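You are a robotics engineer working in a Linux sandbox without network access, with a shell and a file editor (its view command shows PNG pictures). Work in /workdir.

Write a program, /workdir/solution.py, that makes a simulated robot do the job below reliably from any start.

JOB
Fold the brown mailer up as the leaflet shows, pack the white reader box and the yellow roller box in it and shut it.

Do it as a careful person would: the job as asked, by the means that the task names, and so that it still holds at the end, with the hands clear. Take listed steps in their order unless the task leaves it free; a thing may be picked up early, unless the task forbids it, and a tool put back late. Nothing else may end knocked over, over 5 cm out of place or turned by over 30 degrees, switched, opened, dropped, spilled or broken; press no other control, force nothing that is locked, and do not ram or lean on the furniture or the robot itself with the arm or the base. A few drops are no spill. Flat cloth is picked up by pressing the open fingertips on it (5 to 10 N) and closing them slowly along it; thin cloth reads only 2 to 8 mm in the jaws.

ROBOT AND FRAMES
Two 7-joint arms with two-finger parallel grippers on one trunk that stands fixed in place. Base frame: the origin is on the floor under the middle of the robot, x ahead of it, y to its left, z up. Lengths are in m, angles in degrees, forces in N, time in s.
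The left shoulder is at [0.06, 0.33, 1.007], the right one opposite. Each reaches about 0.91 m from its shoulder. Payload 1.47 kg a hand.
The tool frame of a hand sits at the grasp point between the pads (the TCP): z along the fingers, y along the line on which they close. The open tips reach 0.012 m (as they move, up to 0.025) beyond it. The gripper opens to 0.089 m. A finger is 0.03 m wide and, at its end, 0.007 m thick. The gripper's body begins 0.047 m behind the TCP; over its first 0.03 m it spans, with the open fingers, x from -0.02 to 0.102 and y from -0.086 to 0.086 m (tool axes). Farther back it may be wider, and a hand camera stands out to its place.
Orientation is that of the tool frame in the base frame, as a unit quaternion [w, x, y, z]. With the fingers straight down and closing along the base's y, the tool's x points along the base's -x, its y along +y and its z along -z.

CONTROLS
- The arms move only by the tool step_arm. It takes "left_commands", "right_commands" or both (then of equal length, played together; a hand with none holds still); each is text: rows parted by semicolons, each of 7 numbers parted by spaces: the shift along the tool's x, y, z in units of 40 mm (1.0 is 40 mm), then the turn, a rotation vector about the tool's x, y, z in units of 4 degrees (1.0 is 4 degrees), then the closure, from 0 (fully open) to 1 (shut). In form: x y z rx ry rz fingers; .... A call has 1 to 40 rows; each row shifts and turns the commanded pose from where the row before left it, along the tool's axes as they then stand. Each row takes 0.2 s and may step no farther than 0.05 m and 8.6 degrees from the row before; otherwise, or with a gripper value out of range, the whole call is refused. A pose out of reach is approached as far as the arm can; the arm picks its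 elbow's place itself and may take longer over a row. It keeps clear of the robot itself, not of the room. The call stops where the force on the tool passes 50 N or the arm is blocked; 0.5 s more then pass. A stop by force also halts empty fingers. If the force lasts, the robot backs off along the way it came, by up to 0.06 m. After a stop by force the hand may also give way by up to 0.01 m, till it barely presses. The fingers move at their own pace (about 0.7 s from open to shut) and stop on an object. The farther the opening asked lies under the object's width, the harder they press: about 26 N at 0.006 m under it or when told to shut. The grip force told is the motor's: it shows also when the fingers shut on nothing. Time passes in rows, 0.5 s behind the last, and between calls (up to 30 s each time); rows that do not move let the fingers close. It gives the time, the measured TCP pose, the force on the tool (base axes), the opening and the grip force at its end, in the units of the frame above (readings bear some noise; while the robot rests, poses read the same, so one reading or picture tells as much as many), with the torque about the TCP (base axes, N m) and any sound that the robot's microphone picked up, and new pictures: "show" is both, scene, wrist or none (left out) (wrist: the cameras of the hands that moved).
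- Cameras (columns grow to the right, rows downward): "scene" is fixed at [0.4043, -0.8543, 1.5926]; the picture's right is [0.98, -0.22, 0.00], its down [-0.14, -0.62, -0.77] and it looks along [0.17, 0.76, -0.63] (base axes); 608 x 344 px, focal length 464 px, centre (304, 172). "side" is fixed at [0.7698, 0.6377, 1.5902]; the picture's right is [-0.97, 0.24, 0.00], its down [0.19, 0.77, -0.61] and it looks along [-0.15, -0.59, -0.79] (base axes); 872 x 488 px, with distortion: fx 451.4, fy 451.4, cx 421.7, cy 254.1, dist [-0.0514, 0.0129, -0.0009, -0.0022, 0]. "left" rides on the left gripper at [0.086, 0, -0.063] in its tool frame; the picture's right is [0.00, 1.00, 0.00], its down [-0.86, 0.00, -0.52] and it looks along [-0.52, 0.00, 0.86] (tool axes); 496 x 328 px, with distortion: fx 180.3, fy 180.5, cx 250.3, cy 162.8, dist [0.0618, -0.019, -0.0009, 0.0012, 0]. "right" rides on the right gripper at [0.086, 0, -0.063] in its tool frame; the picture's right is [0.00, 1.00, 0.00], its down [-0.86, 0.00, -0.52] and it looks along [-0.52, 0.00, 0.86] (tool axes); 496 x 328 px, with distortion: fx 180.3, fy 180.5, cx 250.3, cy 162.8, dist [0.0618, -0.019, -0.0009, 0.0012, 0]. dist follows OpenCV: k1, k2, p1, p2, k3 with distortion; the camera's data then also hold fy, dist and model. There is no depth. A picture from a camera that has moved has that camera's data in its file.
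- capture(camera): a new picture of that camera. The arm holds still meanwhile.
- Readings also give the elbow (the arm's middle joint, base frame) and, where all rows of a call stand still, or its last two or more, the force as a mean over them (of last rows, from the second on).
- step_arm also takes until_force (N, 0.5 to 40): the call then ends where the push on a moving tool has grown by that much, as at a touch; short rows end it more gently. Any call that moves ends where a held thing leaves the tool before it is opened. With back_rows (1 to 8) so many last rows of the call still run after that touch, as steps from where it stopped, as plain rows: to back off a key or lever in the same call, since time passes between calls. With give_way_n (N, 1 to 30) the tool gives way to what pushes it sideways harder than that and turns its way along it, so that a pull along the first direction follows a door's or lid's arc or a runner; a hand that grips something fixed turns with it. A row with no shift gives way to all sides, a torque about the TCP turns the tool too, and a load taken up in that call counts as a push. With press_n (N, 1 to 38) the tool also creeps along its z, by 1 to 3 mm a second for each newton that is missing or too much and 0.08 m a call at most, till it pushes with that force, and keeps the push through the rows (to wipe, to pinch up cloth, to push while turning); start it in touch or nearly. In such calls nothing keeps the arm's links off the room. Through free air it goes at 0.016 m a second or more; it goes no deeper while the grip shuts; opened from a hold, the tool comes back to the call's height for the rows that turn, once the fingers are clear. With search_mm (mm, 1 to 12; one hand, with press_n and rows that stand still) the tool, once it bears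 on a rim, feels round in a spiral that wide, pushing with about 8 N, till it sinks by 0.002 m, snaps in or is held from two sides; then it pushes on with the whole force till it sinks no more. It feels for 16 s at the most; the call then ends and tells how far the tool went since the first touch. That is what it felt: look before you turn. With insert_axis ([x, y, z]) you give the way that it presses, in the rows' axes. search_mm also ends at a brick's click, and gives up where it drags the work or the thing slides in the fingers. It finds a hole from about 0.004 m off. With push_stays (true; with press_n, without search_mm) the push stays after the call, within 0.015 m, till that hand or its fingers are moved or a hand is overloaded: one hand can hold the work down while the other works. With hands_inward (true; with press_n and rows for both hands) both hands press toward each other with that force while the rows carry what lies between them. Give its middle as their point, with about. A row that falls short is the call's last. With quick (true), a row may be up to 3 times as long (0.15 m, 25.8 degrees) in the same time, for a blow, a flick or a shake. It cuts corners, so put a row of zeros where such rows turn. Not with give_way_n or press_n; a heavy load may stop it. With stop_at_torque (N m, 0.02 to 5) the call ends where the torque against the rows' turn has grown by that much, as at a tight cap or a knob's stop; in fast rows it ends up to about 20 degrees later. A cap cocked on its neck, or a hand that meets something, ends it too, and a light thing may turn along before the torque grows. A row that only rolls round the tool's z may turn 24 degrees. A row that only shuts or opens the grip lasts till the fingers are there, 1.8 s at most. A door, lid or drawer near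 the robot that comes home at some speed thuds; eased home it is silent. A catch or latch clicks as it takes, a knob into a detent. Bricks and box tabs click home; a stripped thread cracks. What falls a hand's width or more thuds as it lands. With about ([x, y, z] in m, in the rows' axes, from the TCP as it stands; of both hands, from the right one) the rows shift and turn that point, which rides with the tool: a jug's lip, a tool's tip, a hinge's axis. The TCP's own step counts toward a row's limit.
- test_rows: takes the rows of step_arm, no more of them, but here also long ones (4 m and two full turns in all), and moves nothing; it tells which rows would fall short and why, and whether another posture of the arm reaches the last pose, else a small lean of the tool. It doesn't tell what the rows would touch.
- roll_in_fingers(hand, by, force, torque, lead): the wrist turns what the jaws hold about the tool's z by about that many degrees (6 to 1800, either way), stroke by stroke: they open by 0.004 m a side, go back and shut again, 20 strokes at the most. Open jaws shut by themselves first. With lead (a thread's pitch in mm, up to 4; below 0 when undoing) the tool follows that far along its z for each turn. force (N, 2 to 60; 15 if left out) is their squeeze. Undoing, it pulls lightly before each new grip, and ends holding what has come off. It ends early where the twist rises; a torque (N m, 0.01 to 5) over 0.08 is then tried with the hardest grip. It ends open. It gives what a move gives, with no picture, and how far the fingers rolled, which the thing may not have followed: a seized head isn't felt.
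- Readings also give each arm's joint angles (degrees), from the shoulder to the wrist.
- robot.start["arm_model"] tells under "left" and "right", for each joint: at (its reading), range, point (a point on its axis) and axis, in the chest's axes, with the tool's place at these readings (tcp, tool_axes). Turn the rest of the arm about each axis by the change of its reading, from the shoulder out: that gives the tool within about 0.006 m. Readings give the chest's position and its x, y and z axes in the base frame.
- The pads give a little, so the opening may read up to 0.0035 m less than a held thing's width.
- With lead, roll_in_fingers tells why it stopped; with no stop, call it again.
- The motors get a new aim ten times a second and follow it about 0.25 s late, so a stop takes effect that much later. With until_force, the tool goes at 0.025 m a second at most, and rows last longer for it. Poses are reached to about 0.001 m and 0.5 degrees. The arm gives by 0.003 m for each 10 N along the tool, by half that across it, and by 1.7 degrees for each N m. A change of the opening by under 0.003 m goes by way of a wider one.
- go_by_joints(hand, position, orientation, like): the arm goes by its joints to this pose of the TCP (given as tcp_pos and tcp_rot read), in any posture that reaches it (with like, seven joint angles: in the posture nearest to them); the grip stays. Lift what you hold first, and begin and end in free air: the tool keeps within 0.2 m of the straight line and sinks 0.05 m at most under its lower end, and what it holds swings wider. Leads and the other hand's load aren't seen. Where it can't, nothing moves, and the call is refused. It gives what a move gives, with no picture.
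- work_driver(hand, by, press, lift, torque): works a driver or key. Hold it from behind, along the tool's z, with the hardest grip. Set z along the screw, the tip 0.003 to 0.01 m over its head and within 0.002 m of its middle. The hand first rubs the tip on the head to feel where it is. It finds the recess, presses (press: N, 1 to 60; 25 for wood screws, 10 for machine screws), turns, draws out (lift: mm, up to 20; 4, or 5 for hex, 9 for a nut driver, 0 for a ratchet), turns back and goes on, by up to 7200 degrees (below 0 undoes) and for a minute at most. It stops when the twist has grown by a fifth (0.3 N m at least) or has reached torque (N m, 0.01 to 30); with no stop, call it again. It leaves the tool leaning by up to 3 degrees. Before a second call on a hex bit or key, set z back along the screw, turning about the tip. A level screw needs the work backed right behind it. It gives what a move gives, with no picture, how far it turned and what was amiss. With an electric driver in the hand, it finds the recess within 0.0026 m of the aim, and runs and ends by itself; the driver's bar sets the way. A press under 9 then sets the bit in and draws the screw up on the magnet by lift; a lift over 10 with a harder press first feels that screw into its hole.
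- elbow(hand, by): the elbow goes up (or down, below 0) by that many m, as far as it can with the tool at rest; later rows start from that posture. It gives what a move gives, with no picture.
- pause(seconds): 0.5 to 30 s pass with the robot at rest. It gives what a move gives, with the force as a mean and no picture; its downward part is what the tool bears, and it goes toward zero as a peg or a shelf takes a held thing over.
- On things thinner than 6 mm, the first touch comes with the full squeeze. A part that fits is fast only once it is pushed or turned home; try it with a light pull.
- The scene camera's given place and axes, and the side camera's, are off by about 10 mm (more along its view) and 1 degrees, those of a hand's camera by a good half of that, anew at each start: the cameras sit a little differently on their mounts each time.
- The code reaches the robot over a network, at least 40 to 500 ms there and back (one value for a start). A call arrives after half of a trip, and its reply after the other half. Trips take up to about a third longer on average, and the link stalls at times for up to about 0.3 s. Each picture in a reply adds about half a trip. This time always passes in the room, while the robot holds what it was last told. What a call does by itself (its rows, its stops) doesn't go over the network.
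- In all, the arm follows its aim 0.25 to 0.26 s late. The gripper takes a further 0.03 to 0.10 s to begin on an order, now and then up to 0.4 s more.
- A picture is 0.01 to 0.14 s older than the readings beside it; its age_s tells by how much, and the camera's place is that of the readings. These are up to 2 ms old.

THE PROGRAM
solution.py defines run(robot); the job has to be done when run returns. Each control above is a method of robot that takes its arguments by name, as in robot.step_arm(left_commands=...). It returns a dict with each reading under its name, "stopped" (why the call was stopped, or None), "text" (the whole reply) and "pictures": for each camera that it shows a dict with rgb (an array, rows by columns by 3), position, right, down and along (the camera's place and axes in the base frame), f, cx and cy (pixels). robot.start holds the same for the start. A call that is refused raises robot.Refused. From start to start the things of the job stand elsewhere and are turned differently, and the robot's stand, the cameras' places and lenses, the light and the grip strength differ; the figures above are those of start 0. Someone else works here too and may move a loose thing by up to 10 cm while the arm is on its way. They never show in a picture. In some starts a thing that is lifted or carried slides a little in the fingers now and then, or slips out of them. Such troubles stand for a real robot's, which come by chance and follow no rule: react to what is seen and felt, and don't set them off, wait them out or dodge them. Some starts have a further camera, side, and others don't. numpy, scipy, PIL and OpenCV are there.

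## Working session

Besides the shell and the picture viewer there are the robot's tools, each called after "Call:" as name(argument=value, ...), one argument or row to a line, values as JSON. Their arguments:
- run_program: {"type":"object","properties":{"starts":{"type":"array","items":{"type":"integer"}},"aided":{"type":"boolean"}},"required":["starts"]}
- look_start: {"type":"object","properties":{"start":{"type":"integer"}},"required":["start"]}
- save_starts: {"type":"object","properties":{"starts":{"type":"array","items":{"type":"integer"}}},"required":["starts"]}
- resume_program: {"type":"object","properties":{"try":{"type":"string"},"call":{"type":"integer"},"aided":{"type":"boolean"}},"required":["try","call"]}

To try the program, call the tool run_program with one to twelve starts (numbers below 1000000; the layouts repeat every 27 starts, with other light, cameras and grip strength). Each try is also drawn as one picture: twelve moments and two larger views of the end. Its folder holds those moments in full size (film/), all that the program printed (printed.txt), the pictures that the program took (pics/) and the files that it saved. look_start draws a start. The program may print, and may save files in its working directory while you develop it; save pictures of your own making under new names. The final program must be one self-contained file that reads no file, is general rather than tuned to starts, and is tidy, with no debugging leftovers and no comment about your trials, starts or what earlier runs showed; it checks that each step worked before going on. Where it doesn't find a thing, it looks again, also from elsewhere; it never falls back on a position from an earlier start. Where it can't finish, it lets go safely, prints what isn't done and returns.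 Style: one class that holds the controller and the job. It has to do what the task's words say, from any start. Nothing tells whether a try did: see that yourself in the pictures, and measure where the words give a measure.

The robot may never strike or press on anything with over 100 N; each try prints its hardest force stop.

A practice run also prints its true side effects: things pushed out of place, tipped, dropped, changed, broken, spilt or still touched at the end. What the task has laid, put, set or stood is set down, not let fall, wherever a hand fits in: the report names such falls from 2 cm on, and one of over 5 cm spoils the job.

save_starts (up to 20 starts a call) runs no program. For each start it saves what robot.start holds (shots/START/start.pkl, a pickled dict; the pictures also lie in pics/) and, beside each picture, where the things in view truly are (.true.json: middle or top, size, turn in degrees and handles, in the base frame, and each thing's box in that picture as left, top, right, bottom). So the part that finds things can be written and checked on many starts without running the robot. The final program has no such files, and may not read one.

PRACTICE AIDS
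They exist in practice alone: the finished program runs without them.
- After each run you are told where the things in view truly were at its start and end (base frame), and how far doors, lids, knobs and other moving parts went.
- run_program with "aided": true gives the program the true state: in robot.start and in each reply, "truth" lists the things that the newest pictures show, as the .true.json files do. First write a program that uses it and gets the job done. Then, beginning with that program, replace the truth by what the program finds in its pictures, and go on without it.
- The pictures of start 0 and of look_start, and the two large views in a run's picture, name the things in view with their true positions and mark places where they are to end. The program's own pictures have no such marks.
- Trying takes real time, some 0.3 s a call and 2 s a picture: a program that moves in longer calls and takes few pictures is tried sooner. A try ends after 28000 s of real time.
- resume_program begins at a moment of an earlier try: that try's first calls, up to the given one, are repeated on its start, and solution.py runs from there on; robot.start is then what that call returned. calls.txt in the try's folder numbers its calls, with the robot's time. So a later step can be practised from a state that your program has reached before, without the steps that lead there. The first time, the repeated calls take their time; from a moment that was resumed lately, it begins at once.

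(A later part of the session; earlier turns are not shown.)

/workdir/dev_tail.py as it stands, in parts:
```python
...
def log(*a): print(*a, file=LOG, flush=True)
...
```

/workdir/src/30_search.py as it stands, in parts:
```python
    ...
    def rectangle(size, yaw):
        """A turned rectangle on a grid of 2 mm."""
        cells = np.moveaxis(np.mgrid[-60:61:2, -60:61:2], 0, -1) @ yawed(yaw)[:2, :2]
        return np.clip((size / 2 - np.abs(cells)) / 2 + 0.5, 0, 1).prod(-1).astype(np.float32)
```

Call:
run_program(
  starts=[2,5,13,20,25],
  aided=true,
)

```text
start 2: the program ran to its end; ended at 367 s after 202 calls; force stops 0; side effects: spares is still touched; picture: runs/044_start2/film.png
truly, at the start (base frame, m): brown mailer middle [0.509, -0.014, 0.741], turned -93.0 degrees; white reader box middle [0.779, -0.224, 0.749], turned 12.0 degrees; brown mailer inside top [0.513, -0.014, 0.743], turned -93.0 degrees; yellow roller box middle [0.747, 0.332, 0.749], turned -137.0 degrees; cover sheet middle [0.61, 0.62, 0.776], turned 0.0 degrees; sheet rest middle [0.61, 0.62, 0.757], turned 0.0 degrees; short divider middle [0.45, 0.92, 0.756], turned -90.0 degrees; green display box middle [0.485, -0.333, 0.749], turned -99.0 degrees; red keypad box middle [0.47, 0.306, 0.749], turned -119.0 degrees; short divider middle [0.48, 0.92, 0.756], turned -90.0 degrees
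truly, at the end (base frame, m): brown mailer middle [0.486, -0.015, 0.741], turned -95.0 degrees; white reader box middle [0.779, -0.224, 0.749], turned 12.0 degrees; brown mailer inside top [0.49, -0.015, 0.743], turned -95.0 degrees; yellow roller box middle [0.747, 0.332, 0.749], turned -137.0 degrees; brown mailer left outer wall middle [0.497, 0.111, 0.754], turned to 24.0 degrees (shut 90.0, open 0.0); brown mailer left front ear middle [0.445, 0.093, 0.778], turned to 69.5 degrees (shut 90.0, open 0.0); brown mailer left back ear middle [0.543, 0.081, 0.778], turned to 76.2 degrees (shut 90.0, open 0.0); brown mailer left wall top middle [0.5, 0.142, 0.768], turned to 1.0 degrees (shut 90.0, open 0.0); brown mailer left inner wall middle [0.502, 0.171, 0.782], turned to 1.1 degrees (shut 90.0, open 0.0); brown mailer front wall middle [0.415, -0.009, 0.768], turned to 61.6 degrees (shut 90.0, open 0.0); brown mailer back wall middle [0.556, -0.021, 0.769], turned to 63.2 degrees (shut 90.0, open 0.0); brown mailer left lid wing middle [0.604, 0.084, 0.845], turned to 0.7 degrees (shut 90.0, open 0.0); brown mailer lid middle [0.595, -0.025, 0.845], turned to -0.3 degrees (shut 90.0, open 0.0); brown mailer right inner wall middle [0.476, -0.131, 0.821], turned to 47.4 degrees (shut 90.0, open 0.0); brown mailer right wall top middle [0.474, -0.15, 0.794], turned to 27.8 degrees (shut 90.0, open 0.0); brown mailer right lid wing middle [0.585, -0.134, 0.845], turned to 0.3 degrees (shut 90.0, open 0.0)
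truly, parts that move: brown mailer right wall top turns from 90 (shut) to 0 (open) degrees: 0 at the start, -1.5 to 58.8 on the way, 27.8 at the end; brown mailer right outer wall turns from 90 (shut) to 0 (open) degrees: -0 at the start, -0 to 98.6 on the way, 53.6 at the end; brown mailer right inner wall turns from 90 (shut) to 0 (open) degrees: 0 at the start, -1.5 to 86.7 on the way, 47.4 at the end; brown mailer right front ear turns from 90 (shut) to 0 (open) degrees: -0 at the start, -14.4 to 148.7 on the way, 77.6 at the end; brown mailer right back ear turns from 90 (shut) to 0 (open) degrees: 0 at the start, -4.7 to 146.4 on the way, 73.8 at the end; brown mailer front wall turns from 90 (shut) to 0 (open) degrees: 0 at the start, 0 to 142.6 on the way, 61.6 at the end; brown mailer back wall turns from 90 (shut) to 0 (open) degrees: -0 at the start, -0.1 to 139.6 on the way, 63.2 at the end; brown mailer right lid wing turns from 90 (shut) to 0 (open) degrees: 0 at the start, 0 to 0.3 on the way, 0.3 at the end
Trying to roll in the right wall: the right wall is not rolled in
Trying to roll in the right wall: the right wall is not rolled in
Trying to roll in the right wall: the left hand missed the ears
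quit at 366.6

start 5: the program ran to its end; ended at 164 s after 77 calls; force stops 0; side effects: none; picture: runs/044_start5/film.png
truly, at the start (base frame, m): brown mailer middle [0.505, 0.07, 0.742], turned 132.0 degrees; white reader box middle [0.675, -0.211, 0.749], turned -83.0 degrees; brown mailer inside top [0.502, 0.068, 0.743], turned 132.0 degrees; yellow roller box middle [0.659, 0.252, 0.749], turned 127.0 degrees; red keypad box middle [0.399, 0.324, 0.749], turned -106.0 degrees; brown mailer right inner wall middle [0.374, 0.217, 0.742], turned to -0.0 degrees (shut 90.0, open 0.0); brown mailer right wall top middle [0.396, 0.192, 0.742], turned to -0.0 degrees (shut 90.0, open 0.0); brown mailer right outer wall middle [0.419, 0.167, 0.742], turned to -0.0 degrees (shut 90.0, open 0.0); brown mailer right front ear middle [0.489, 0.217, 0.742], turned to -0.0 degrees (shut 90.0, open 0.0); brown mailer right back ear middle [0.361, 0.103, 0.742], turned to -0.0 degrees (shut 90.0, open 0.0); spare printer module middle [0.552, 0.366, 0.756], turned -102.0 degrees; brown mailer front wall middle [0.569, 0.128, 0.742], turned to -0.0 degrees (shut 90.0, open 0.0); brown mailer right lid wing middle [0.303, 0.037, 0.742], turned to -0.0 degrees (shut 90.0, open 0.0); brown mailer back wall middle [0.439, 0.012, 0.742], turned to -0.0 degrees (shut 90.0, open 0.0); blue battery middle [0.485, -0.307, 0.749], turned -76.0 degrees
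truly, at the end (base frame, m): brown mailer middle [0.491, 0.137, 0.742], turned 157.0 degrees; white reader box middle [0.675, -0.211, 0.749], turned -83.0 degrees; brown mailer inside top [0.489, 0.134, 0.743], turned 157.0 degrees; yellow roller box middle [0.64, 0.294, 0.749], turned 129.0 degrees; spare printer module middle [0.552, 0.366, 0.756], turned -102.0 degrees; brown mailer front wall middle [0.524, 0.217, 0.742], turned to 0.0 degrees (shut 90.0, open 0.0); brown mailer left front ear middle [0.635, 0.17, 0.742], turned to 0.0 degrees (shut 90.0, open 0.0); brown mailer right front ear middle [0.414, 0.263, 0.742], turned to 0.4 degrees (shut 90.0, open 0.0); brown mailer tuck flap middle [0.392, -0.097, 0.742], turned to 0.0 degrees (shut 90.0, open 0.0); green display box middle [0.48, -0.214, 0.749], turned -115.0 degrees; red keypad box middle [0.389, 0.333, 0.749], turned -120.0 degrees; brown mailer left lid wing middle [0.525, -0.065, 0.742], turned to 0.1 degrees (shut 90.0, open 0.0); till roll box middle [0.865, 0.34, 0.77], turned -176.0 degrees; brown mailer lid middle [0.424, -0.022, 0.742], turned to 0.0 degrees (shut 90.0, open 0.0); brown mailer left outer wall middle [0.61, 0.087, 0.742], turned to -0.0 degrees (shut 90.0, open 0.0); till roll box middle [0.855, 0.46, 0.77], turned 178.0 degrees
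truly, parts that move: brown mailer right inner wall turns from 90 (shut) to 0 (open) degrees: -0 at the start, -0 to -0 on the way, 0 at the end; brown mailer right wall top turns from 90 (shut) to 0 (open) degrees: -0 at the start, -0 to -0 on the way, 0 at the end; brown mailer right outer wall turns from 90 (shut) to 0 (open) degrees: -0 at the start, -0 to -0 on the way, 0 at the end; brown mailer right front ear turns from 90 (shut) to 0 (open) degrees: -0 at the start, -0 to 0.4 on the way, 0.4 at the end; brown mailer right back ear turns from 90 (shut) to 0 (open) degrees: -0 at the start, -0 to 0.1 on the way, 0.1 at the end; brown mailer front wall turns from 90 (shut) to 0 (open) degrees: -0 at the start, -0 to -0 on the way, 0 at the end; brown mailer right lid wing turns from 90 (shut) to 0 (open) degrees: -0 at the start, -0 to -0 on the way, 0 at the end; brown mailer back wall turns from 90 (shut) to 0 (open) degrees: -0 at the start, -0 to -0 on the way, -0 at the end
Trying to place the blank: the yellow roller box has slipped from the fingers
Trying to place the blank: the blank did not follow the fingers
Trying to place the blank: the yellow roller box has slipped from the fingers
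quit at 163.5

start 13: the program ran to its end; ended at 439 s after 230 calls; force stops 0; side effects: spares is still touched; spares right front ear is still touched; spares left front ear is still touched; spares left back ear is still touched; spares left side is still touched; picture: runs/044_start13/film.png
truly, at the start (base frame, m): brown mailer middle [0.469, 0.032, 0.742], turned -121.0 degrees; white reader box middle [0.608, -0.239, 0.749], turned 18.0 degrees; brown mailer inside top [0.473, 0.03, 0.743], turned -121.0 degrees; yellow roller box middle [0.616, 0.311, 0.749], turned 131.0 degrees; cover sheet middle [0.51, 0.57, 0.776], turned 0.0 degrees; sheet rest middle [0.51, 0.57, 0.757], turned 0.0 degrees; short divider middle [0.35, 0.87, 0.756], turned -90.0 degrees; short divider middle [0.38, 0.87, 0.756], turned -90.0 degrees; short divider middle [0.41, 0.87, 0.756], turned -90.0 degrees; divider rack middle [0.395, 0.87, 0.746], turned -90.0 degrees; green display box middle [0.394, -0.383, 0.749], turned -77.0 degrees; blue battery middle [0.538, -0.371, 0.749], turned -103.0 degrees; spare printer module middle [0.503, 0.299, 0.756], turned -77.0 degrees
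truly, at the end (base frame, m): brown mailer middle [0.43, -0.052, 0.742], turned -92.0 degrees; white reader box middle [0.608, -0.239, 0.749], turned 18.0 degrees; brown mailer inside top [0.434, -0.052, 0.743], turned -92.0 degrees; yellow roller box middle [0.616, 0.311, 0.749], turned 131.0 degrees; brown mailer right front ear middle [0.395, -0.145, 0.771], turned to 90.0 degrees (shut 90.0, open 0.0); brown mailer left front ear middle [0.403, 0.043, 0.77], turned to 91.9 degrees (shut 90.0, open 0.0); brown mailer left back ear middle [0.466, 0.041, 0.771], turned to 91.6 degrees (shut 90.0, open 0.0); brown mailer left outer wall middle [0.435, 0.075, 0.753], turned to 22.3 degrees (shut 90.0, open 0.0); brown mailer right outer wall middle [0.424, -0.179, 0.752], turned to 18.8 degrees (shut 90.0, open 0.0); brown mailer left wall top middle [0.437, 0.106, 0.766], turned to 1.1 degrees (shut 90.0, open 0.0); brown mailer right back ear middle [0.459, -0.154, 0.772], turned to 75.8 degrees (shut 90.0, open 0.0); brown mailer right wall top middle [0.423, -0.211, 0.763], turned to -1.5 degrees (shut 90.0, open 0.0); brown mailer left inner wall middle [0.438, 0.136, 0.779], turned to 1.2 degrees (shut 90.0, open 0.0); brown mailer front wall middle [0.374, -0.049, 0.772], turned to 91.0 degrees (shut 90.0, open 0.0); brown mailer right inner wall middle [0.422, -0.243, 0.773], turned to -1.2 degrees (shut 90.0, open 0.0); brown mailer left lid wing middle [0.494, 0.055, 0.858], turned to 0.7 degrees (shut 90.0, open 0.0)
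truly, parts that move: brown mailer right back ear turns from 90 (shut) to 0 (open) degrees: -0 at the start, -4.6 to 147.2 on the way, 75.8 at the end; brown mailer right lid wing turns from 90 (shut) to 0 (open) degrees: -0 at the start, -0 to 0.3 on the way, 0.2 at the end; brown mailer right wall top turns from 90 (shut) to 0 (open) degrees: -0 at the start, -1.5 to 8.2 on the way, -1.5 at the end; brown mailer right inner wall turns from 90 (shut) to 0 (open) degrees: -0 at the start, -1.2 to 7.3 on the way, -1.2 at the end; brown mailer right outer wall turns from 90 (shut) to 0 (open) degrees: 0 at the start, 0 to 90.6 on the way, 18.8 at the end; brown mailer back wall turns from 90 (shut) to 0 (open) degrees: 0 at the start, 0 to 139.6 on the way, 88.3 at the end; brown mailer left front ear turns from 90 (shut) to 0 (open) degrees: -0 at the start, -15.9 to 148.8 on the way, 91.9 at the end; brown mailer left outer wall turns from 90 (shut) to 0 (open) degrees: 0 at the start, -1.6 to 90.8 on the way, 22.3 at the end
Trying to fold up the front wall: the front wall stands at only -0 degrees
Trying to fold up the front wall: the front wall stands at only 1 degrees
Trying to roll in the right wall: the right wall is not rolled in
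quit at 439.2

start 20: the program ran to its end; ended at 386 s after 231 calls; force stops 0; side effects: spares is still touched; spares right front ear is still touched; spares left front ear is still touched; spares left back ear is still touched; spares left side is still touched; picture: runs/044_start20/film.png
truly, at the start (base frame, m): brown mailer middle [0.485, -0.08, 0.742], turned -26.0 degrees; white reader box middle [0.587, -0.321, 0.749], turned 26.0 degrees; brown mailer inside top [0.487, -0.077, 0.743], turned -26.0 degrees; yellow roller box middle [0.63, 0.359, 0.749], turned -174.0 degrees; brown mailer left lid wing middle [0.463, 0.123, 0.742], turned to -0.0 degrees (shut 90.0, open 0.0); spare printer module middle [0.521, 0.285, 0.756], turned -96.0 degrees; brown mailer left back ear middle [0.415, 0.05, 0.742], turned to -0.0 degrees (shut 90.0, open 0.0); red keypad box middle [0.302, 0.241, 0.749], turned -97.0 degrees; brown mailer lid middle [0.561, 0.074, 0.742], turned to -0.0 degrees (shut 90.0, open 0.0); brown mailer tuck flap middle [0.597, 0.148, 0.741], turned to 0.0 degrees (shut 90.0, open 0.0); brown mailer back wall middle [0.524, -0.002, 0.742], turned to 0.0 degrees (shut 90.0, open 0.0); brown mailer left wall top middle [0.339, -0.008, 0.742], turned to -0.0 degrees (shut 90.0, open 0.0); brown mailer left inner wall middle [0.309, 0.007, 0.742], turned to -0.0 degrees (shut 90.0, open 0.0); brown mailer left outer wall middle [0.369, -0.023, 0.742], turned to 0.0 degrees (shut 90.0, open 0.0); brown mailer right lid wing middle [0.66, 0.027, 0.742], turned to -0.0 degrees (shut 90.0, open 0.0); brown mailer left front ear middle [0.34, -0.104, 0.742], turned to -0.0 degrees (shut 90.0, open 0.0)
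truly, at the end (base frame, m): brown mailer middle [0.401, 0.012, 0.742], turned -87.0 degrees; white reader box middle [0.587, -0.321, 0.749], turned 26.0 degrees; brown mailer inside top [0.405, 0.012, 0.743], turned -87.0 degrees; yellow roller box middle [0.63, 0.359, 0.749], turned -174.0 degrees; brown mailer right front ear middle [0.376, -0.085, 0.771], turned to 89.7 degrees (shut 90.0, open 0.0); brown mailer left front ear middle [0.365, 0.103, 0.77], turned to 94.4 degrees (shut 90.0, open 0.0); brown mailer left outer wall middle [0.394, 0.137, 0.757], turned to 29.7 degrees (shut 90.0, open 0.0); brown mailer left back ear middle [0.43, 0.107, 0.773], turned to 93.9 degrees (shut 90.0, open 0.0); brown mailer right outer wall middle [0.408, -0.114, 0.756], turned to 26.9 degrees (shut 90.0, open 0.0); brown mailer left wall top middle [0.392, 0.166, 0.773], turned to 1.2 degrees (shut 90.0, open 0.0); brown mailer right back ear middle [0.442, -0.087, 0.774], turned to 75.1 degrees (shut 90.0, open 0.0); brown mailer right wall top middle [0.41, -0.144, 0.772], turned to -1.5 degrees (shut 90.0, open 0.0); brown mailer left inner wall middle [0.391, 0.194, 0.791], turned to 1.2 degrees (shut 90.0, open 0.0); brown mailer right inner wall middle [0.412, -0.174, 0.785], turned to -1.2 degrees (shut 90.0, open 0.0); brown mailer front wall middle [0.345, 0.009, 0.772], turned to 90.7 degrees (shut 90.0, open 0.0); brown mailer back wall middle [0.461, 0.015, 0.772], turned to 84.5 degrees (shut 90.0, open 0.0)
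truly, parts that move: brown mailer left lid wing turns from 90 (shut) to 0 (open) degrees: -0 at the start, -0 to 0.9 on the way, 0.8 at the end; brown mailer left back ear turns from 90 (shut) to 0 (open) degrees: -0 at the start, -4.8 to 149.5 on the way, 93.9 at the end; brown mailer lid turns from 90 (shut) to 0 (open) degrees: -0 at the start, -1.4 to 1.9 on the way, -1.4 at the end; brown mailer tuck flap turns from 90 (shut) to 0 (open) degrees: 0 at the start, 0 to 0 on the way, 0 at the end; brown mailer back wall turns from 90 (shut) to 0 (open) degrees: 0 at the start, -0.1 to 139.5 on the way, 84.5 at the end; brown mailer left wall top turns from 90 (shut) to 0 (open) degrees: -0 at the start, -0.2 to 8.6 on the way, 1.2 at the end; brown mailer left inner wall turns from 90 (shut) to 0 (open) degrees: -0 at the start, -0 to 7.6 on the way, 1.2 at the end; brown mailer left outer wall turns from 90 (shut) to 0 (open) degrees: 0 at the start, 0 to 89.2 on the way, 29.7 at the end
Trying to fold up the front wall: the front wall stands at only -1 degrees
Trying to fold up the front wall: the front wall stands at only -1 degrees
Trying to roll in the right wall: the right wall is not rolled in
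quit at 385.5

start 25: the program ran to its end; ended at 522 s after 261 calls; force stops 0; side effects: spares lid is still touched; picture: runs/044_start25/film.png
truly, at the start (base frame, m): brown mailer middle [0.459, 0.057, 0.741], turned -91.0 degrees; white reader box middle [0.629, -0.264, 0.749], turned 149.0 degrees; brown mailer inside top [0.463, 0.057, 0.743], turned -91.0 degrees; yellow roller box middle [0.692, 0.27, 0.749], turned 108.0 degrees; brown mailer left inner wall middle [0.461, 0.253, 0.741], turned to 0.0 degrees (shut 90.0, open 0.0); brown mailer left wall top middle [0.461, 0.22, 0.741], turned to 0.0 degrees (shut 90.0, open 0.0); brown mailer left outer wall middle [0.461, 0.186, 0.741], turned to -0.0 degrees (shut 90.0, open 0.0); brown mailer left front ear middle [0.375, 0.178, 0.741], turned to -0.0 degrees (shut 90.0, open 0.0); red keypad box middle [0.508, 0.344, 0.749], turned -99.0 degrees; brown mailer left back ear middle [0.546, 0.176, 0.741], turned to 0.0 degrees (shut 90.0, open 0.0); spare printer module middle [0.607, 0.294, 0.756], turned -68.0 degrees; brown mailer front wall middle [0.373, 0.058, 0.741], turned to 0.0 degrees (shut 90.0, open 0.0); brown mailer right inner wall middle [0.458, -0.139, 0.741], turned to 0.0 degrees (shut 90.0, open 0.0); brown mailer right wall top middle [0.458, -0.106, 0.741], turned to 0.0 degrees (shut 90.0, open 0.0); brown mailer left lid wing middle [0.633, 0.165, 0.741], turned to 0.0 degrees (shut 90.0, open 0.0); brown mailer back wall middle [0.547, 0.056, 0.741], turned to -0.0 degrees (shut 90.0, open 0.0)
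truly, at the end (base frame, m): brown mailer middle [0.381, -0.178, 0.742], turned 43.0 degrees; white reader box middle [0.397, -0.171, 0.752], turned -47.0 degrees; brown mailer inside top [0.379, -0.176, 0.743], turned 43.0 degrees; yellow roller box middle [0.44, 0.046, 0.749], turned 180.0 degrees; brown mailer lid middle [0.364, -0.16, 0.849], turned to 30.8 degrees (shut 90.0, open 0.0); brown mailer tuck flap middle [0.394, -0.192, 0.918], turned to 0.9 degrees (shut 90.0, open 0.0); brown mailer left lid wing middle [0.283, -0.234, 0.85], turned to -1.3 degrees (shut 90.0, open 0.0); brown mailer left wall top middle [0.311, -0.243, 0.803], turned to 83.5 degrees (shut 90.0, open 0.0); brown mailer back wall middle [0.343, -0.138, 0.772], turned to 91.3 degrees (shut 90.0, open 0.0); brown mailer left back ear middle [0.29, -0.22, 0.77], turned to 89.5 degrees (shut 90.0, open 0.0); brown mailer left inner wall middle [0.314, -0.241, 0.773], turned to 95.8 degrees (shut 90.0, open 0.0); brown mailer left outer wall middle [0.309, -0.245, 0.772], turned to 89.6 degrees (shut 90.0, open 0.0); brown mailer left front ear middle [0.333, -0.266, 0.771], turned to 89.5 degrees (shut 90.0, open 0.0); brown mailer front wall middle [0.42, -0.22, 0.772], turned to 89.9 degrees (shut 90.0, open 0.0); brown mailer right lid wing middle [0.444, -0.085, 0.85], turned to -1.1 degrees (shut 90.0, open 0.0); brown mailer right wall top middle [0.451, -0.114, 0.803], turned to 83.0 degrees (shut 90.0, open 0.0)
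truly, parts that move: brown mailer left inner wall turns from 90 (shut) to 0 (open) degrees: 0 at the start, 0 to 110.1 on the way, 95.8 at the end; brown mailer left wall top turns from 90 (shut) to 0 (open) degrees: 0 at the start, -0.2 to 97.8 on the way, 83.5 at the end; brown mailer left outer wall turns from 90 (shut) to 0 (open) degrees: -0 at the start, -0.2 to 90.5 on the way, 89.6 at the end; brown mailer left front ear turns from 90 (shut) to 0 (open) degrees: -0 at the start, -16.8 to 145.6 on the way, 89.5 at the end; brown mailer left back ear turns from 90 (shut) to 0 (open) degrees: 0 at the start, -5.1 to 148.7 on the way, 89.5 at the end; brown mailer front wall turns from 90 (shut) to 0 (open) degrees: 0 at the start, 0 to 142.9 on the way, 89.9 at the end; brown mailer right inner wall turns from 90 (shut) to 0 (open) degrees: 0 at the start, 0 to 109.4 on the way, 97.5 at the end; brown mailer right wall top turns from 90 (shut) to 0 (open) degrees: 0 at the start, 0 to 98.7 on the way, 83 at the end
Trying to fold the tuck flap: the left hand missed the side wall
Trying to fold the tuck flap: the left hand missed the side wall
Trying to fold the tuck flap: the left hand missed the side wall
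quit at 521.3
```

```bash
cd /workdir && cat > lg.py <<'EOF'
"""lg.py RUN_DIR t0 t1 [all|look] : compact view of log.txt"""
import sys,re
d,t0,t1=sys.argv[1],float(sys.argv[2]),float(sys.argv[3]); mode=sys.argv[4] if len(sys.argv)>4 else ''
t=0; prev={}; pa={}
for l in open('runs/'+d+'/log.txt'):
    m=re.match(r'\s*([\d.]+) (\S+) R \[(.*?)\] (\d+) F\[(.*?)\] L \[(.*?)\] (\d+) F\[(.*?)\] ?(.*)',l)
    if m:
        t=float(m[1]); out=[]
        for h,(p,o,F) in (('R',m.group(3,4,5)),('L',m.group(6,7,8))):
            p=[float(x) for x in p.split()]; F=[float(x) for x in F.split()]; v=p+[float(o)]+[f/2.5 for f in F]
            if h not in prev or max(abs(a-b) for a,b in zip(v,prev[h]))>1.2:
                out.append('%s(%.0f %.0f %.0f)o%s'%(h,*p,o)+(' F%.0f,%.0f,%.0f'%tuple(F) if max(map(abs,F))>1.9 else '')); prev[h]=v
        for k,a in re.findall(r'([a-z]+)(-?\d+)',m[9]):
            if abs(int(a)-pa.get(k,0))>1: out.append(k+a); pa[k]=int(a)
        if t0<=t<=t1 and mode!='look' and (mode=='all' or not m[2].startswith(('survey','release')) and re.search(r' F|[a-z]{2}-?\d',' '.join(out))): print('%.0f'%t,m[2].split(':')[0][:9]+':'+m[2].split(':')[1],*out)
    elif t0<=t<=t1 and not (mode=='nolook' and 'LOOK' in l): print(re.sub(r'\s+',' ',l.replace('np.float32','').replace('array',''))[:190])
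EOF
python lg.py 044_start25 0 999
```

```text
== STAGE 0 place the blank 0.0 
 BOX white reader box {'middle': ([ 630., -266., 749.]), 'yaw': 150, 'size': (56, 40, 18), 'score': (1.9454095)} [0.629, -0.264, 0.749] 149.0 
 BOX yellow roller box {'middle': ([698., 274., 749.]), 'yaw': 110, 'size': (78, 30, 18), 'score': (1.6273595)} [0.692, 0.27, 0.749] 108.0 
 ROUTE 345.0 [459.5 56.1 -90.5] [460. 20. -90.] 9 
 LOOK slide:751 q0.97 err [0.7 0.3] 0.5 at 459 56 -90.5 tilt 0 
41 slide:756 R(129 125 0)o0 F1,-1,3 L(-130 124 0)o0 F-0,-1,4
44 slide:761 R(154 123 0)o0 F-0,0,3 L(-85 121 0)o0 F-4,-1,3
 LOOK slide:766 q0.98 err [0.6 0.3] -0.4 at 464 27 -90.4 tilt 0 
== STAGE 1 fold up the front wall 46.3 
 LOOK fold_front_wall:888 q0.96 err [ 0.8 -1. ] -0.4 at 463 27 -90.4 tilt 0 *fw-0/0 
66 hold_flat:828 L(-15 24 7)o89 F-2,-4,30
67 hold_flat:828 L(-15 24 7)o89 F-1,1,30
 LOOK fold_front_wall:892 q0.91 err [ 1.7 -0.7] -0.4 at 463 26 -90.4 tilt 0 
74 lift_fron:870 R(35 -132 0)o0 F1,-12,6
78 lift_fron:874 R(35 -102 50)o0 fw17
84 fold_fron:895 R(80 -30 28)o0 F2,-8,6 rfe-17 fw143 lfe-17
86 fold_fron:895 R(79 -95 80)o0 rfe-4 fw74 lfe-4
 LOOK fold_front_wall:900 q0.94 err [ 1.9 -0.1] -0.1 at 465 26 -90.1 tilt 0 *fw73/74 lfe2/-4 
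== STAGE 2 start the back crease 91.5 
99 hold_flat:828 L(-29 93 7)o89 F-1,-6,29
 LOOK hold_front_wall:839 q0.95 err [ 2.3 -0.8] 0.1 at 464 26 -89.9 tilt 0 
109 start_bac:918 R(51 -2 113)o3 F2,-3,-2 L(-29 94 7)o89 F-3,-5,30 bw54 fw49 lid2
110 start_bac:918 R(51 -44 71)o3 F2,2,-2 bw26 fw62
117 start_bac:920 R(49 -62 19)o3 F0,1,2 fw75 bw19
 LOOK start_back_crease:923 q0.89 err [ 0.5 -0.3] 0.1 at 463 29 -89.9 tilt 0 *bw18/18 
== STAGE 3 fold up the back wall 119.7 
123 fold_back:938 R(52 -61 19)o3 F1,-1,4
128 hold_flat:828 L(-204 -1 3)o76 F-0,-2,24
 LOOK fold_back_wall:943 q0.89 err [ 1.6 -0. ] 0.2 at 463 27 -89.8 tilt 0 
145 fold_back:945 R(62 19 40)o0 F1,2,12 rbe-5 bw140 lbe-5
150 fold_back:945 R(199 130 169)o0 lbe-1 rbe-1
152 fold_back:950 R(230 -31 210)o0 bw69
 LOOK fold_back_wall:953 q0.96 err [1. 0.7] 0.1 at 463 28 -89.9 tilt 0 *bw69/ 
== STAGE 4 fold in the right ears 160.7 
 LOOK hold_front_wall:839 q0.96 err [1. 0.7] 0.1 at 463 28 -89.9 tilt 0 
172 hold_fron:847 L(-50 -61 18)o3 F-2,-3,19
 LOOK fold_ears:985 q0.88 err [ 0.7 -0.1] -0.4 at 463 26 -90.4 tilt 0 
176 fold_ear:976 R(141 -104 17)o0 L(-52 -62 18)o3 F-1,-1,15 bw67
179 fold_ear:976 R(72 -28 16)o0 rfe147
182 fold_ear:976 R(170 -25 86)o0 L(-52 -61 17)o3 F-0,1,12 rfe75
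184 fold_ear:976 R(147 90 20)o0 L(-52 -61 17)o3 F-1,-1,16
187 fold_ear:976 R(70 30 21)o0 rbe148 bw64
190 fold_ear:976 R(170 18 89)o0 L(-52 -61 16)o3 F-1,0,13 rbe76
 LOOK fold_ears:992 q0.91 err [ 1.1 -0.3] -0.3 at 463 26 -90.3 tilt 0 *bw65/64 *rfe78/75 *rbe79/76 
== STAGE 5 fold in the left ears 191.1 
 LOOK hold_front_wall:839 q0.95 err [0.6 0.6] -0.2 at 462 27 -90.2 tilt 0 rfe78/75 rbe78/76 
207 hold_fron:847 R(51 -61 18)o3 F2,-1,16
 LOOK fold_ears:985 q0.82 err [-0.6 -0. ] -0.4 at 462 29 -90.4 tilt 0 rfe78/75 rbe79/76 
210 fold_ear:976 R(52 -61 18)o3 F2,-0,13 L(-141 -104 16)o0
214 fold_ear:976 R(52 -61 18)o3 F2,-2,17 L(-72 -27 16)o0 lfe146
216 fold_ear:976 R(52 -61 17)o3 F2,-1,13 L(-171 -24 87)o0 lfe74
222 fold_ear:976 L(-70 31 21)o0 lbe149
224 fold_ear:976 L(-171 20 91)o0 lbe77
 LOOK fold_ears:992 q0.91 err [-0.1 -0.1] -0.3 at 462 29 -90.3 tilt 0 *bw65/64 rfe78/75 rbe79/76 *lfe79/74 *lbe78/77 
== STAGE 6 raise the left side flap 225.8 
 LOOK raise_side:1022 q0.90 err [-0.3 -0.2] -0.2 at 462 29 -90.2 tilt 0 rfe78/75 rbe79/76 lfe79/74 
238 raise_sid:1023 R(56 -64 23)o3 F-2,0,3 row8
242 raise_sid:1026 R(52 -64 17)o3 L(-202 -9 64)o0 liw7 lwt8 row1 low32
245 raise_sid:1028 L(-102 -9 108)o0 low90 lfe90 lbe91
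248 raise_sid:1028 R(52 -64 17)o3 F2,-2,4 L(-250 -12 151)o0 liw1 bw62 lfe74 lwt1 low42
 LOOK raise_side:1032 q0.93 err [-0.5 -0.8] 0.1 at 458 29 -89.9 tilt 0 rfe78/75 rbe79/76 lfe79/74 *low44/42 
== STAGE 7 raise the right side flap 247.9 
 LOOK hold_front_wall:839 q0.95 err [ 1.4 -0.5] 0.0 at 459 28 -90.0 tilt 0 rfe77/75 row3/1 lfe79/74 
269 hold_fron:841 R(198 -30 210)o31 L(-50 -62 19)o3 F0,-1,3
271 raise_sid:1021 R(249 -9 100)o0 L(-50 -62 19)o3 F-2,-2,6
 LOOK raise_side:1022 q0.91 err [ 1.4 -0. ] 0.0 at 458 28 -90.0 tilt 0 rfe77/75 row3/0 riw-2/0 lfe79/74 
274 raise_sid:1023 L(-53 -62 26)o3 F-0,-1,4
280 raise_sid:1026 R(201 -10 64)o0 L(-49 -62 19)o3 riw7 rwt8 row32
283 raise_sid:1028 R(102 -11 107)o0 row91 rfe91 rbe91
286 raise_sid:1028 R(250 -9 150)o0 riw1 rfe75 rwt1 row43
 LOOK raise_side:1032 q0.96 err [ 1.9 -0.3] -0.3 at 458 26 -90.3 tilt 0 rfe77/75 *row44/43 riw-1/1 lfe79/74 
== STAGE 8 stand the walls upright 285.5 
289 square_wa:1046 R(201 -29 210)o0 rbe76
291 square_wa:1046 L(-50 -61 19)o3 F-2,-2,7
293 square_wa:1048 R(99 5 110)o27 L(-49 -57 20)o3 F-0,1,3 fw91 lfe86 low36 rfe86 row37
295 square_wa:1050 L(-48 -57 20)o3 F2,1,8
 LOOK square_walls:1052 q0.86 err [2.6 1.3] -0.2 at 458 23 -90.2 tilt 0 rfe77/86 rbe78/76 row39/37 riw-1/1 lfe79/86 low42/36 
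299 square_wa:1053 R(92 6 31)o3 F2,-2,1 L(-51 -57 20)o3 F1,-2,11 rbe90 rfe90 row35
302 square_wa:1057 R(90 3 12)o3 F2,-6,29 L(-51 -56 20)o3 F-0,4,9 lfe88 bw80
305 square_wa:1060 R(91 3 6)o3 F4,-9,37 row28 low34 lbe82 bw88
306 square_wa:1062 R(94 -2 6)o3 F-5,3,0 L(-51 -58 19)o3 F0,0,8 row23
307 square_wa:1063 lfe86
308 square_wa:1063 R(95 -3 8)o3 F-5,3,-1
 LOOK hold_ears:1076 q0.86 err [-1.3 1.6] 0.3 at 453 21 -89.7 tilt 1 lbe76/80 
324 hold_ears:1077 R(96 0 9)o3 L(-91 1 8)o10 row28 lbe89 lfe89 low31
326 hold_ears:1079 L(-91 2 5)o10 F-1,-1,19 low16
328 hold_ears:1080 L(-91 2 5)o4 F-4,-1,22 lfe93 lbe93 low27
330 leave_ear:1039 R(106 -6 104)o22 L(-90 1 5)o4 F0,-1,24 rfe83 rbe76
 LOOK square_walls:1070 q0.92 err [0.6 0.8] -0.7 at 450 18 -91.7 tilt 0 *fw83/91 *bw87/87 rfe80/84 
== STAGE 9 roll in the right wall 333.0 
336 roll_side:1102 R(200 -24 210)o22 L(-93 1 5)o4 F0,-1,22
338 roll_side:1103 R(249 -30 130)o0 L(-93 1 5)o4 F-3,0,24
 LOOK roll_side:1104 q0.93 err [0.7 0.7] -0.6 at 450 18 -91.6 tilt 0 *row26/ rwt-2/1 riw-1/1 
345 roll_side:1105 R(109 -30 107)o0 riw4 rwt4 rfe89 row88
348 roll_side:1110 R(78 -30 88)o0 F3,2,2 riw13 rwt35 row90 rbe90
350 roll_side:1110 R(88 -30 64)o65 rwt84 riw10 row88
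353 roll_side:1110 R(82 -31 11)o39 riw52 row90 rwt99
355 roll_side:1110 R(94 -31 16)o11 F-3,1,-1 riw109 rwt69
 !! stopped in row 6 (right hand): the held thing left the tool; the commanded pose is now the measured one 
359 latch:1125 R(95 -30 20)o9 rwt71
362 latch:1128 R(95 -30 16)o9 F2,-3,32 riw101 rwt79
364 latch:1129 R(100 -37 69)o22 L(-93 1 5)o4 F1,-2,22 rwt81 riw98
 !! heard: click, click 
== STAGE 10 roll in the left wall 367.4 
 LOOK hold_side_wall:853 q0.92 err [0.3 0.8] -0.6 at 450 18 -91.6 tilt 0 riw95/98 
374 hold_side:854 R(95 -23 41)o10 F-3,0,0
376 hold_side:858 R(95 -22 40)o10 F0,2,15
378 leave_ear:1039 L(-104 -2 107)o22 lfe84 lbe77
380 roll_side:1102 L(-200 -38 210)o22 bw86
 LOOK roll_side:1104 q0.92 err [0.6 1.4] 0.2 at 450 18 -90.8 tilt 0 rwt85/81 riw95/99 *low27/ 
390 roll_side:1105 R(95 -24 40)o10 F1,0,18 L(-110 -30 107)o0 liw4 lwt4 lfe89 low88
393 roll_side:1110 L(-78 -30 89)o0 F-3,-1,0 liw13 lwt35 low90 lbe90
395 roll_side:1110 L(-88 -29 62)o65 lwt86 liw10 low87
398 roll_side:1110 L(-82 -31 11)o38 liw53 low90 lwt98
400 roll_side:1110 L(-94 -30 18)o11 F4,1,-3 liw109 lwt69
401 latch:1125 L(-96 -31 17)o10 F3,-0,-4
404 latch:1128 L(-96 -30 5)o10 F-4,-2,30 liw98 lwt82
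 !! heard: click, click 
406 latch:1129 R(93 -24 40)o10 F-1,-3,19 L(-98 -36 69)o22
== STAGE 11 pack the white reader box 413.3 
 GRASP (1, 150, 12, 0) 
 BOX white reader box {'middle': ([ 638., -270., 749.]), 'yaw': 150, 'size': (56, 40, 18), 'score': (1.808706)} [0.629, -0.264, 0.749] 149.0 
 LOOK pack:1297 q0.94 err [-0.9 1.3] 0.3 at 449 20 -90.7 tilt 0 bw88/86 lid-3/-0 rwt85/82 riw95/98 lwt85/82 
 !! stopped in row 1 (right hand): the force on the tool changed by as much as was asked; the commanded pose now lies on the row's line, as far along as the tool got 
 BOX white reader box {'middle': ([444., -8., 749.]), 'yaw': 0, 'size': (56, 40, 18), 'score': (1.974546)} [0.44, -0.007, 0.752] 179.0 
== STAGE 12 pack the yellow roller box 446.9 
 GRASP (-1, 110, 12, 0) 
 BOX yellow roller box {'middle': ([696., 260., 749.]), 'yaw': 110, 'size': (78, 30, 18), 'score': (1.7978323)} [0.692, 0.27, 0.749] 108.0 
 LOOK pack:1297 q0.07 err [-76.4 39.4] -65.7 at 449 20 -90.7 tilt 12 bw88/86 lid-3/3 rwt85/82 riw95/98 lwt85/82 
 !! stopped in row 1 (left hand): the force on the tool changed by as much as was asked; the commanded pose now lies on the row's line, as far along as the tool got 
 BOX yellow roller box {'middle': ([442., 46., 749.]), 'yaw': 0, 'size': (78, 30, 18), 'score': (1.6964287)} [0.44, 0.046, 0.749] 180.0 
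== STAGE 13 fold the tuck flap 491.6 
 LOOK hold_side_wall:853 q0.22 err [-98.5 48.1] -65.7 at 449 20 -90.7 tilt 0 lid-3/1 rwt85/82 riw95/98 
 CHEAT pose 
498 hold_side:854 R(86 -137 210)o89 L(-96 -26 46)o0 F-1,-1,6 rlw-5 lid41 llw-4 lwt84 liw96 bw91
== TROUBLE RuntimeError('the left hand missed the side wall') 
 LOOK hold_side_wall:853 q0.55 err [-7. 55.2] -50.0 at 400 -78 -25.0 tilt 0 lid-3/21 llw1/-1 
 CHEAT pose 
510 hold_side:854 R(-73 -126 210)o89 L(-48 24 133)o27 lid29
 !! left hand out of reach, approached as far as the arm can: row 8 (row 8: the arm would meet the other arm; short by 0.014 m and 3.0 degrees) 
== TROUBLE RuntimeError('the left hand missed the side wall') 
 LOOK hold_side_wall:853 q0.99 err [ 0.7 -1. ] -0.1 at 382 -145 29.9 tilt 0 bw89/91 rlw1/-1 rwt85/83 llw1/-1 
521 hold_side:854 R(-118 -155 207)o86 F0,-26,-8 L(-70 -0 128)o27 F-1,28,9 lid31
 !! left hand out of reach, approached as far as the arm can: row 10 (row 10: the arm would meet the other arm; short by 0.023 m and 6.0 degrees) 
== TROUBLE RuntimeError('the left hand missed the side wall') 
```

```bash
cd /workdir && python lg.py 044_start25 446 492 all | cut -c1-110; echo; python lg.py 044_start2 0 999 nolook | awk '/STAGE 8/{p=1} p' | head -50; echo; python lg.py 044_start13 0 150 nolook | head -50
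```

```text
447 pack:1301 R(260 -26 210)o89
== STAGE 12 pack the yellow roller box 446.9 
 GRASP (-1, 110, 12, 0) 
448 pick_up:1219
449 pick_up:1220 L(-280 -34 211)o22
457 pick_up:1222 L(-258 244 95)o88
 BOX yellow roller box {'middle': ([696., 260., 749.]), 'yaw': 110, 'size': (78, 30, 18), 'score': (1.7978323)
462 pick_up:1231 L(-244 243 28)o49
464 pick_up:1232 L(-243 241 5)o49
466 pick_up:1234 L(-244 242 6)o30
468 pick_up:1235 L(-243 242 48)o30
476 pack:1296 L(-25 -12 90)o30
 LOOK pack:1297 q0.07 err [-76.4 39.4] -65.7 at 449 20 -90.7 tilt 12 bw88/86 lid-3/3 rwt85/82 riw95/98 lwt85/8
480 set_down:1253 L(-25 0 20)o30
482 set_down:1254 L(-26 1 6)o30
 !! stopped in row 1 (left hand): the force on the tool changed by as much as was asked; the commanded pose no
484 set_down:1255 L(-25 0 116)o40
486 pack:1299 L(-25 20 190)o89
 BOX yellow roller box {'middle': ([442., 46., 749.]), 'yaw': 0, 'size': (78, 30, 18), 'score': (1.6964287)} [
492 pack:1301 L(-260 -32 210)o89
== STAGE 13 fold the tuck flap 491.6 

== STAGE 8 stand the walls upright 248.9 
251 square_wa:1046 R(202 -17 210)o0 rbe74
255 square_wa:1048 R(100 6 108)o27 L(-48 -57 21)o3 fw89 lfe84 low35 rfe84 row38
257 square_wa:1050 L(-48 -57 18)o3 F-0,-2,11 lfe86 rfe86
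259 square_wa:1053 R(94 3 32)o3 F5,-7,9 L(-50 -56 18)o3 F2,2,9 rbe91 rfe91 bw67
263 square_wa:1057 R(93 5 6)o3 F5,-3,30 row32 fw92 lfe88 low32 lbe83 bw89
264 square_wa:1062 R(96 1 7)o3 F-3,4,6 row28 lfe86
264 square_wa:1063 R(96 -0 7)o3 F-3,4,2
265 square_wa:1063 R(97 -2 7)o3 F-3,2,-1 L(-49 -57 18)o3 F-1,-2,10
266 square_wa:1063 rfe89 lbe81
280 hold_ears:1077 R(96 1 10)o2 L(-92 -0 9)o10 lbe88 lfe88
282 hold_ears:1079 L(-92 1 5)o10 F-1,-0,19 row30 low10
283 hold_ears:1080 L(-92 1 6)o3 F-3,-4,22 lfe92 lbe92 low20
286 leave_ear:1039 R(103 -6 104)o22 rfe84 rbe76 row20
== STAGE 9 roll in the right wall 286.9 
289 roll_side:1102 R(202 -12 210)o22 L(-93 1 5)o3 F-1,-2,22
297 roll_side:1105 R(109 -32 108)o0 rwt-2
300 roll_side:1110 R(76 -32 90)o0 row17
304 roll_side:1110 R(81 -32 12)o38 rfe87
306 roll_side:1110 R(95 -32 20)o10 riw-2
308 latch:1125 R(96 -32 20)o3 F2,0,0 rfe90
== TROUBLE RuntimeError('the right wall is not rolled in') 
321 hold_ears:1077 L(-91 -0 7)o9 lbe92
323 hold_ears:1079 L(-90 2 5)o9 F1,-1,20
325 hold_ears:1080 L(-92 2 5)o3 F-2,-3,21 lbe95
334 roll_side:1105 R(111 -29 107)o0 F2,0,-0 L(-90 6 5)o3 F-3,-3,23 fw69 riw4 rwt5 rfe88 row87 rbe88
336 roll_side:1110 R(78 -30 89)o0 F1,0,3 riw13 rwt20 rfe109 row97 rbe108
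339 roll_side:1110 R(87 -29 66)o66 F-1,-0,4 rwt59 riw17 rfe117 row99 rbe118 fw65
341 roll_side:1110 R(84 -26 20)o50 F6,2,15 rfe100 row90 riw80 rwt28 rbe92 fw62
344 roll_side:1110 R(94 -27 23)o44 F-1,1,5 rfe87 row83 rwt25 riw87 rbe86
== TROUBLE RuntimeError('the right wall is not rolled in') 
363 hold_ears:1077 R(204 -1 207)o72 L(-92 1 8)o8 lbe90
365 hold_ears:1079 L(-91 2 6)o7 F-1,-1,19 low19
367 hold_ears:1080 L(-91 2 5)o0 F-4,-3,22 low24 lbe76 bw63
== TROUBLE RuntimeError('the left hand missed the ears') 

== STAGE 0 place the blank 0.0 
 BOX white reader box {'middle': ([ 608., -240., 749.]), 'yaw': 20, 'size': (56, 40, 18), 'score': (1.9137248)} [0.608, -0.239, 0.749] 18.0 
 BOX yellow roller box {'middle': ([616., 312., 749.]), 'yaw': 135, 'size': (78, 30, 18), 'score': (1.7345977)} [0.616, 0.311, 0.749] 131.0 
 ROUTE 295.0 [ 468.6 31.2 -120.8] [440. -50. -94.] 23 
48 slide:756 L(-128 126 0)o0 F1,-2,3
53 slide:761 R(137 180 0)o0 F3,0,4 L(-76 71 0)o0 F-0,2,2
== STAGE 1 fold up the front wall 55.6 
73 hold_flat:828 L(-14 23 7)o89 F-2,-2,30
81 lift_fron:870 R(34 -131 1)o0 F-1,-12,4
== TROUBLE RuntimeError('the front wall stands at only -0 degrees') 
116 hold_flat:828 L(-16 26 7)o89 F-2,-3,29
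117 hold_flat:828 L(-16 26 7)o89 F-1,2,28
123 lift_fron:870 R(35 -131 0)o0 F1,-12,6
== TROUBLE RuntimeError('the front wall stands at only 1 degrees') 
```

```bash
cd /workdir && python lg.py 044_start13 70 175 all | grep -v "release\|TROUBLE" | cut -c1-120 | awk 'NR<14 || (NR>22&&NR<27) || NR>36'; echo; python lg.py 044_start20 0 200 | grep "lift_fron\|hold_flat\|LOOK fold_fr\|ROUTE\|slide\|!!" | cut -c1-130; grep -h "lift_front_edge:870" runs/044_*/log.txt | cut -c1-130
```

```text
71 hold_flat:827 L(-14 24 12)o89
73 hold_flat:828 L(-14 23 7)o89 F-2,-2,30
 LOOK fold_front_wall:892 q0.95 err [ 0.2 -0.9] -0.1 at 442 -44 -93.1 tilt 0 
76 lift_fron:868 R(34 -137 2)o0
77 lift_fron:869 R(34 -137 0)o0
78 lift_fron:869
79 lift_fron:869 R(34 -137 2)o0
81 lift_fron:870 R(34 -131 1)o0 F-1,-12,4
84 lift_fron:874 R(36 -102 50)o0
86 lift_fron:874 R(34 -113 59)o0
90 fold_fron:895 R(80 -28 24)o0
92 fold_fron:895 R(81 -96 80)o0
94 fold_fron:899 R(201 -21 208)o0
 LOOK fold_front_wall:892 q0.96 err [ 1.3 -1.6] 0.6 at 443 -45 -92.4 tilt 0 
120 lift_fron:868 R(35 -138 2)o0
121 lift_fron:869 R(35 -137 1)o0
123 lift_fron:870 R(35 -131 0)o0 F1,-12,6
 LOOK fold_front_wall:888 q0.98 err [ 0.8 -1.7] 0.1 at 444 -46 -91.9 tilt 0 *fw1/1 
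157 hold_flat:827 L(-15 24 12)o89
159 hold_flat:828 L(-14 24 7)o89 F-3,-3,29
161 hold_flat:828 L(-15 24 7)o90 F1,3,27
 LOOK fold_front_wall:892 q0.96 err [ 1. -1.8] 0.2 at 444 -46 -91.8 tilt 0 
164 lift_fron:868 R(35 -138 2)o0
165 lift_fron:869 L(-15 24 7)o90 F0,2,31
167 lift_fron:870 R(35 -131 0)o0 F0,-11,6
170 lift_fron:874 R(36 -107 49)o0 F0,-8,4 fw52
171 lift_fron:874 R(36 -111 62)o0 fw22

 ROUTE 250.0 [485.7 -80.5 -26.2] [410. 30. -86.] 39 
 LOOK slide:751 q0.97 err [ 0.6 -0.1] -0.1 at 486 -80 -26.1 tilt 0 
40 slide:756 R(129 125 0)o0 F0,-2,3
48 slide:761 R(49 23 0)o0 F2,-1,3 L(-70 231 0)o0 F1,1,4
 LOOK slide:766 q0.98 err [-0.4 0.7] -0.0 at 413 22 -86.0 tilt 0 
 LOOK fold_front_wall:888 q0.99 err [-0.2 -0.6] 0.0 at 411 22 -86.0 tilt 0 *fw-1/0 
66 hold_flat:828 L(-15 24 7)o89 F-2,-3,31
 LOOK fold_front_wall:892 q0.98 err [-0.6 -0.4] -0.0 at 412 23 -86.0 tilt 0 
73 lift_fron:870 R(35 -132 0)o0 F2,-11,6 L(-15 24 7)o90 F-0,0,29
 LOOK fold_front_wall:900 q0.97 err [-0.2 -0.3] 0.2 at 413 22 -85.8 tilt 0 *fw-1/0 
 LOOK fold_front_wall:888 q0.99 err [-0.3 -0.3] 0.2 at 412 22 -85.8 tilt 0 *fw-1/0 
103 hold_flat:828 L(-15 25 7)o90 F-1,-1,28
 LOOK fold_front_wall:892 q0.96 err [-0.5 -0. ] 0.2 at 412 23 -85.8 tilt 0 
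106 lift_fron:869 L(-15 25 7)o90 F-1,-2,32
109 lift_fron:870 R(34 -132 0)o0 F-1,-12,6
 LOOK fold_front_wall:900 q0.98 err [ 0.1 -0.2] 0.4 at 413 22 -85.6 tilt 0 *fw-1/0 
 LOOK fold_front_wall:888 q0.99 err [-0.3 -1.1] 0.4 at 412 22 -85.6 tilt 0 *fw-1/0 lbe-2/0 
139 hold_flat:828 L(-16 24 7)o89 F-0,-2,30
140 hold_flat:828 L(-16 24 7)o89 F-2,1,29
 LOOK fold_front_wall:892 q0.98 err [-0.4 -0.9] 0.4 at 412 22 -85.6 tilt 0 lbe-2/0 
146 lift_fron:870 R(36 -132 0)o0 F-0,-12,6
149 lift_fron:874 R(36 -107 50)o0 F3,-9,6 fw53
150 lift_fron:874 R(36 -111 61)o0 fw22
 LOOK fold_front_wall:900 q0.92 err [0.2 0.6] -0.3 at 414 22 -85.3 tilt 0 *fw71/72 lfe-1/-4 lbe-2/0 
167 hold_flat:828 L(-29 92 7)o89 F-2,-5,30
192 hold_flat:828 R(50 -61 18)o3 F0,-1,7 L(-206 -0 4)o74 F1,-2,24
  81.0 lift_front_edge:870 R [  34.4 -130.9    0.8] 0 F[ -0.7 -12.3   4.4] L [-14.7  23.5   7.1] 89 F[-2.8 -2.3 29.5] 
 123.1 lift_front_edge:870 R [  35.  -130.9    0.3] 0 F[  0.6 -11.8   6.3] L [-16.3  25.6   6.9] 89 F[-0.7  2.3 28.3] 
 166.7 lift_front_edge:870 R [  34.6 -131.     0.5] 0 F[  0.4 -11.3   6.5] L [-15.3  24.2   7. ] 90 F[-0.3  2.3 29.9] 
  58.1 lift_front_edge:870 R [  34.3 -131.1    0.1] 0 F[  0.6 -12.    4.8] L [-15.8  24.2   7. ] 90 F[-0.8  2.3 28.5] 
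  73.0 lift_front_edge:870 R [  34.9 -132.     0.5] 0 F[  2.5 -11.2   5.8] L [-15.1  23.5   7.2] 90 F[-0.1  0.2 29.4] 
 109.0 lift_front_edge:870 R [  34.4 -132.     0.4] 0 F[ -0.7 -11.6   6.2] L [-14.8  24.6   7.1] 90 F[-0.5 -1.6 30.7] 
 146.0 lift_front_edge:870 R [  35.6 -131.9    0.3] 0 F[ -0.  -11.9   5.7] L [-15.7  24.2   7. ] 89 F[-1.5  1.5 28.8] 
  74.5 lift_front_edge:870 R [  35.1 -131.7    0.5] 0 F[  1.  -12.5   5.7] L [-16.   23.3   7.1] 89 F[-0.4  2.1 29.3] 
```

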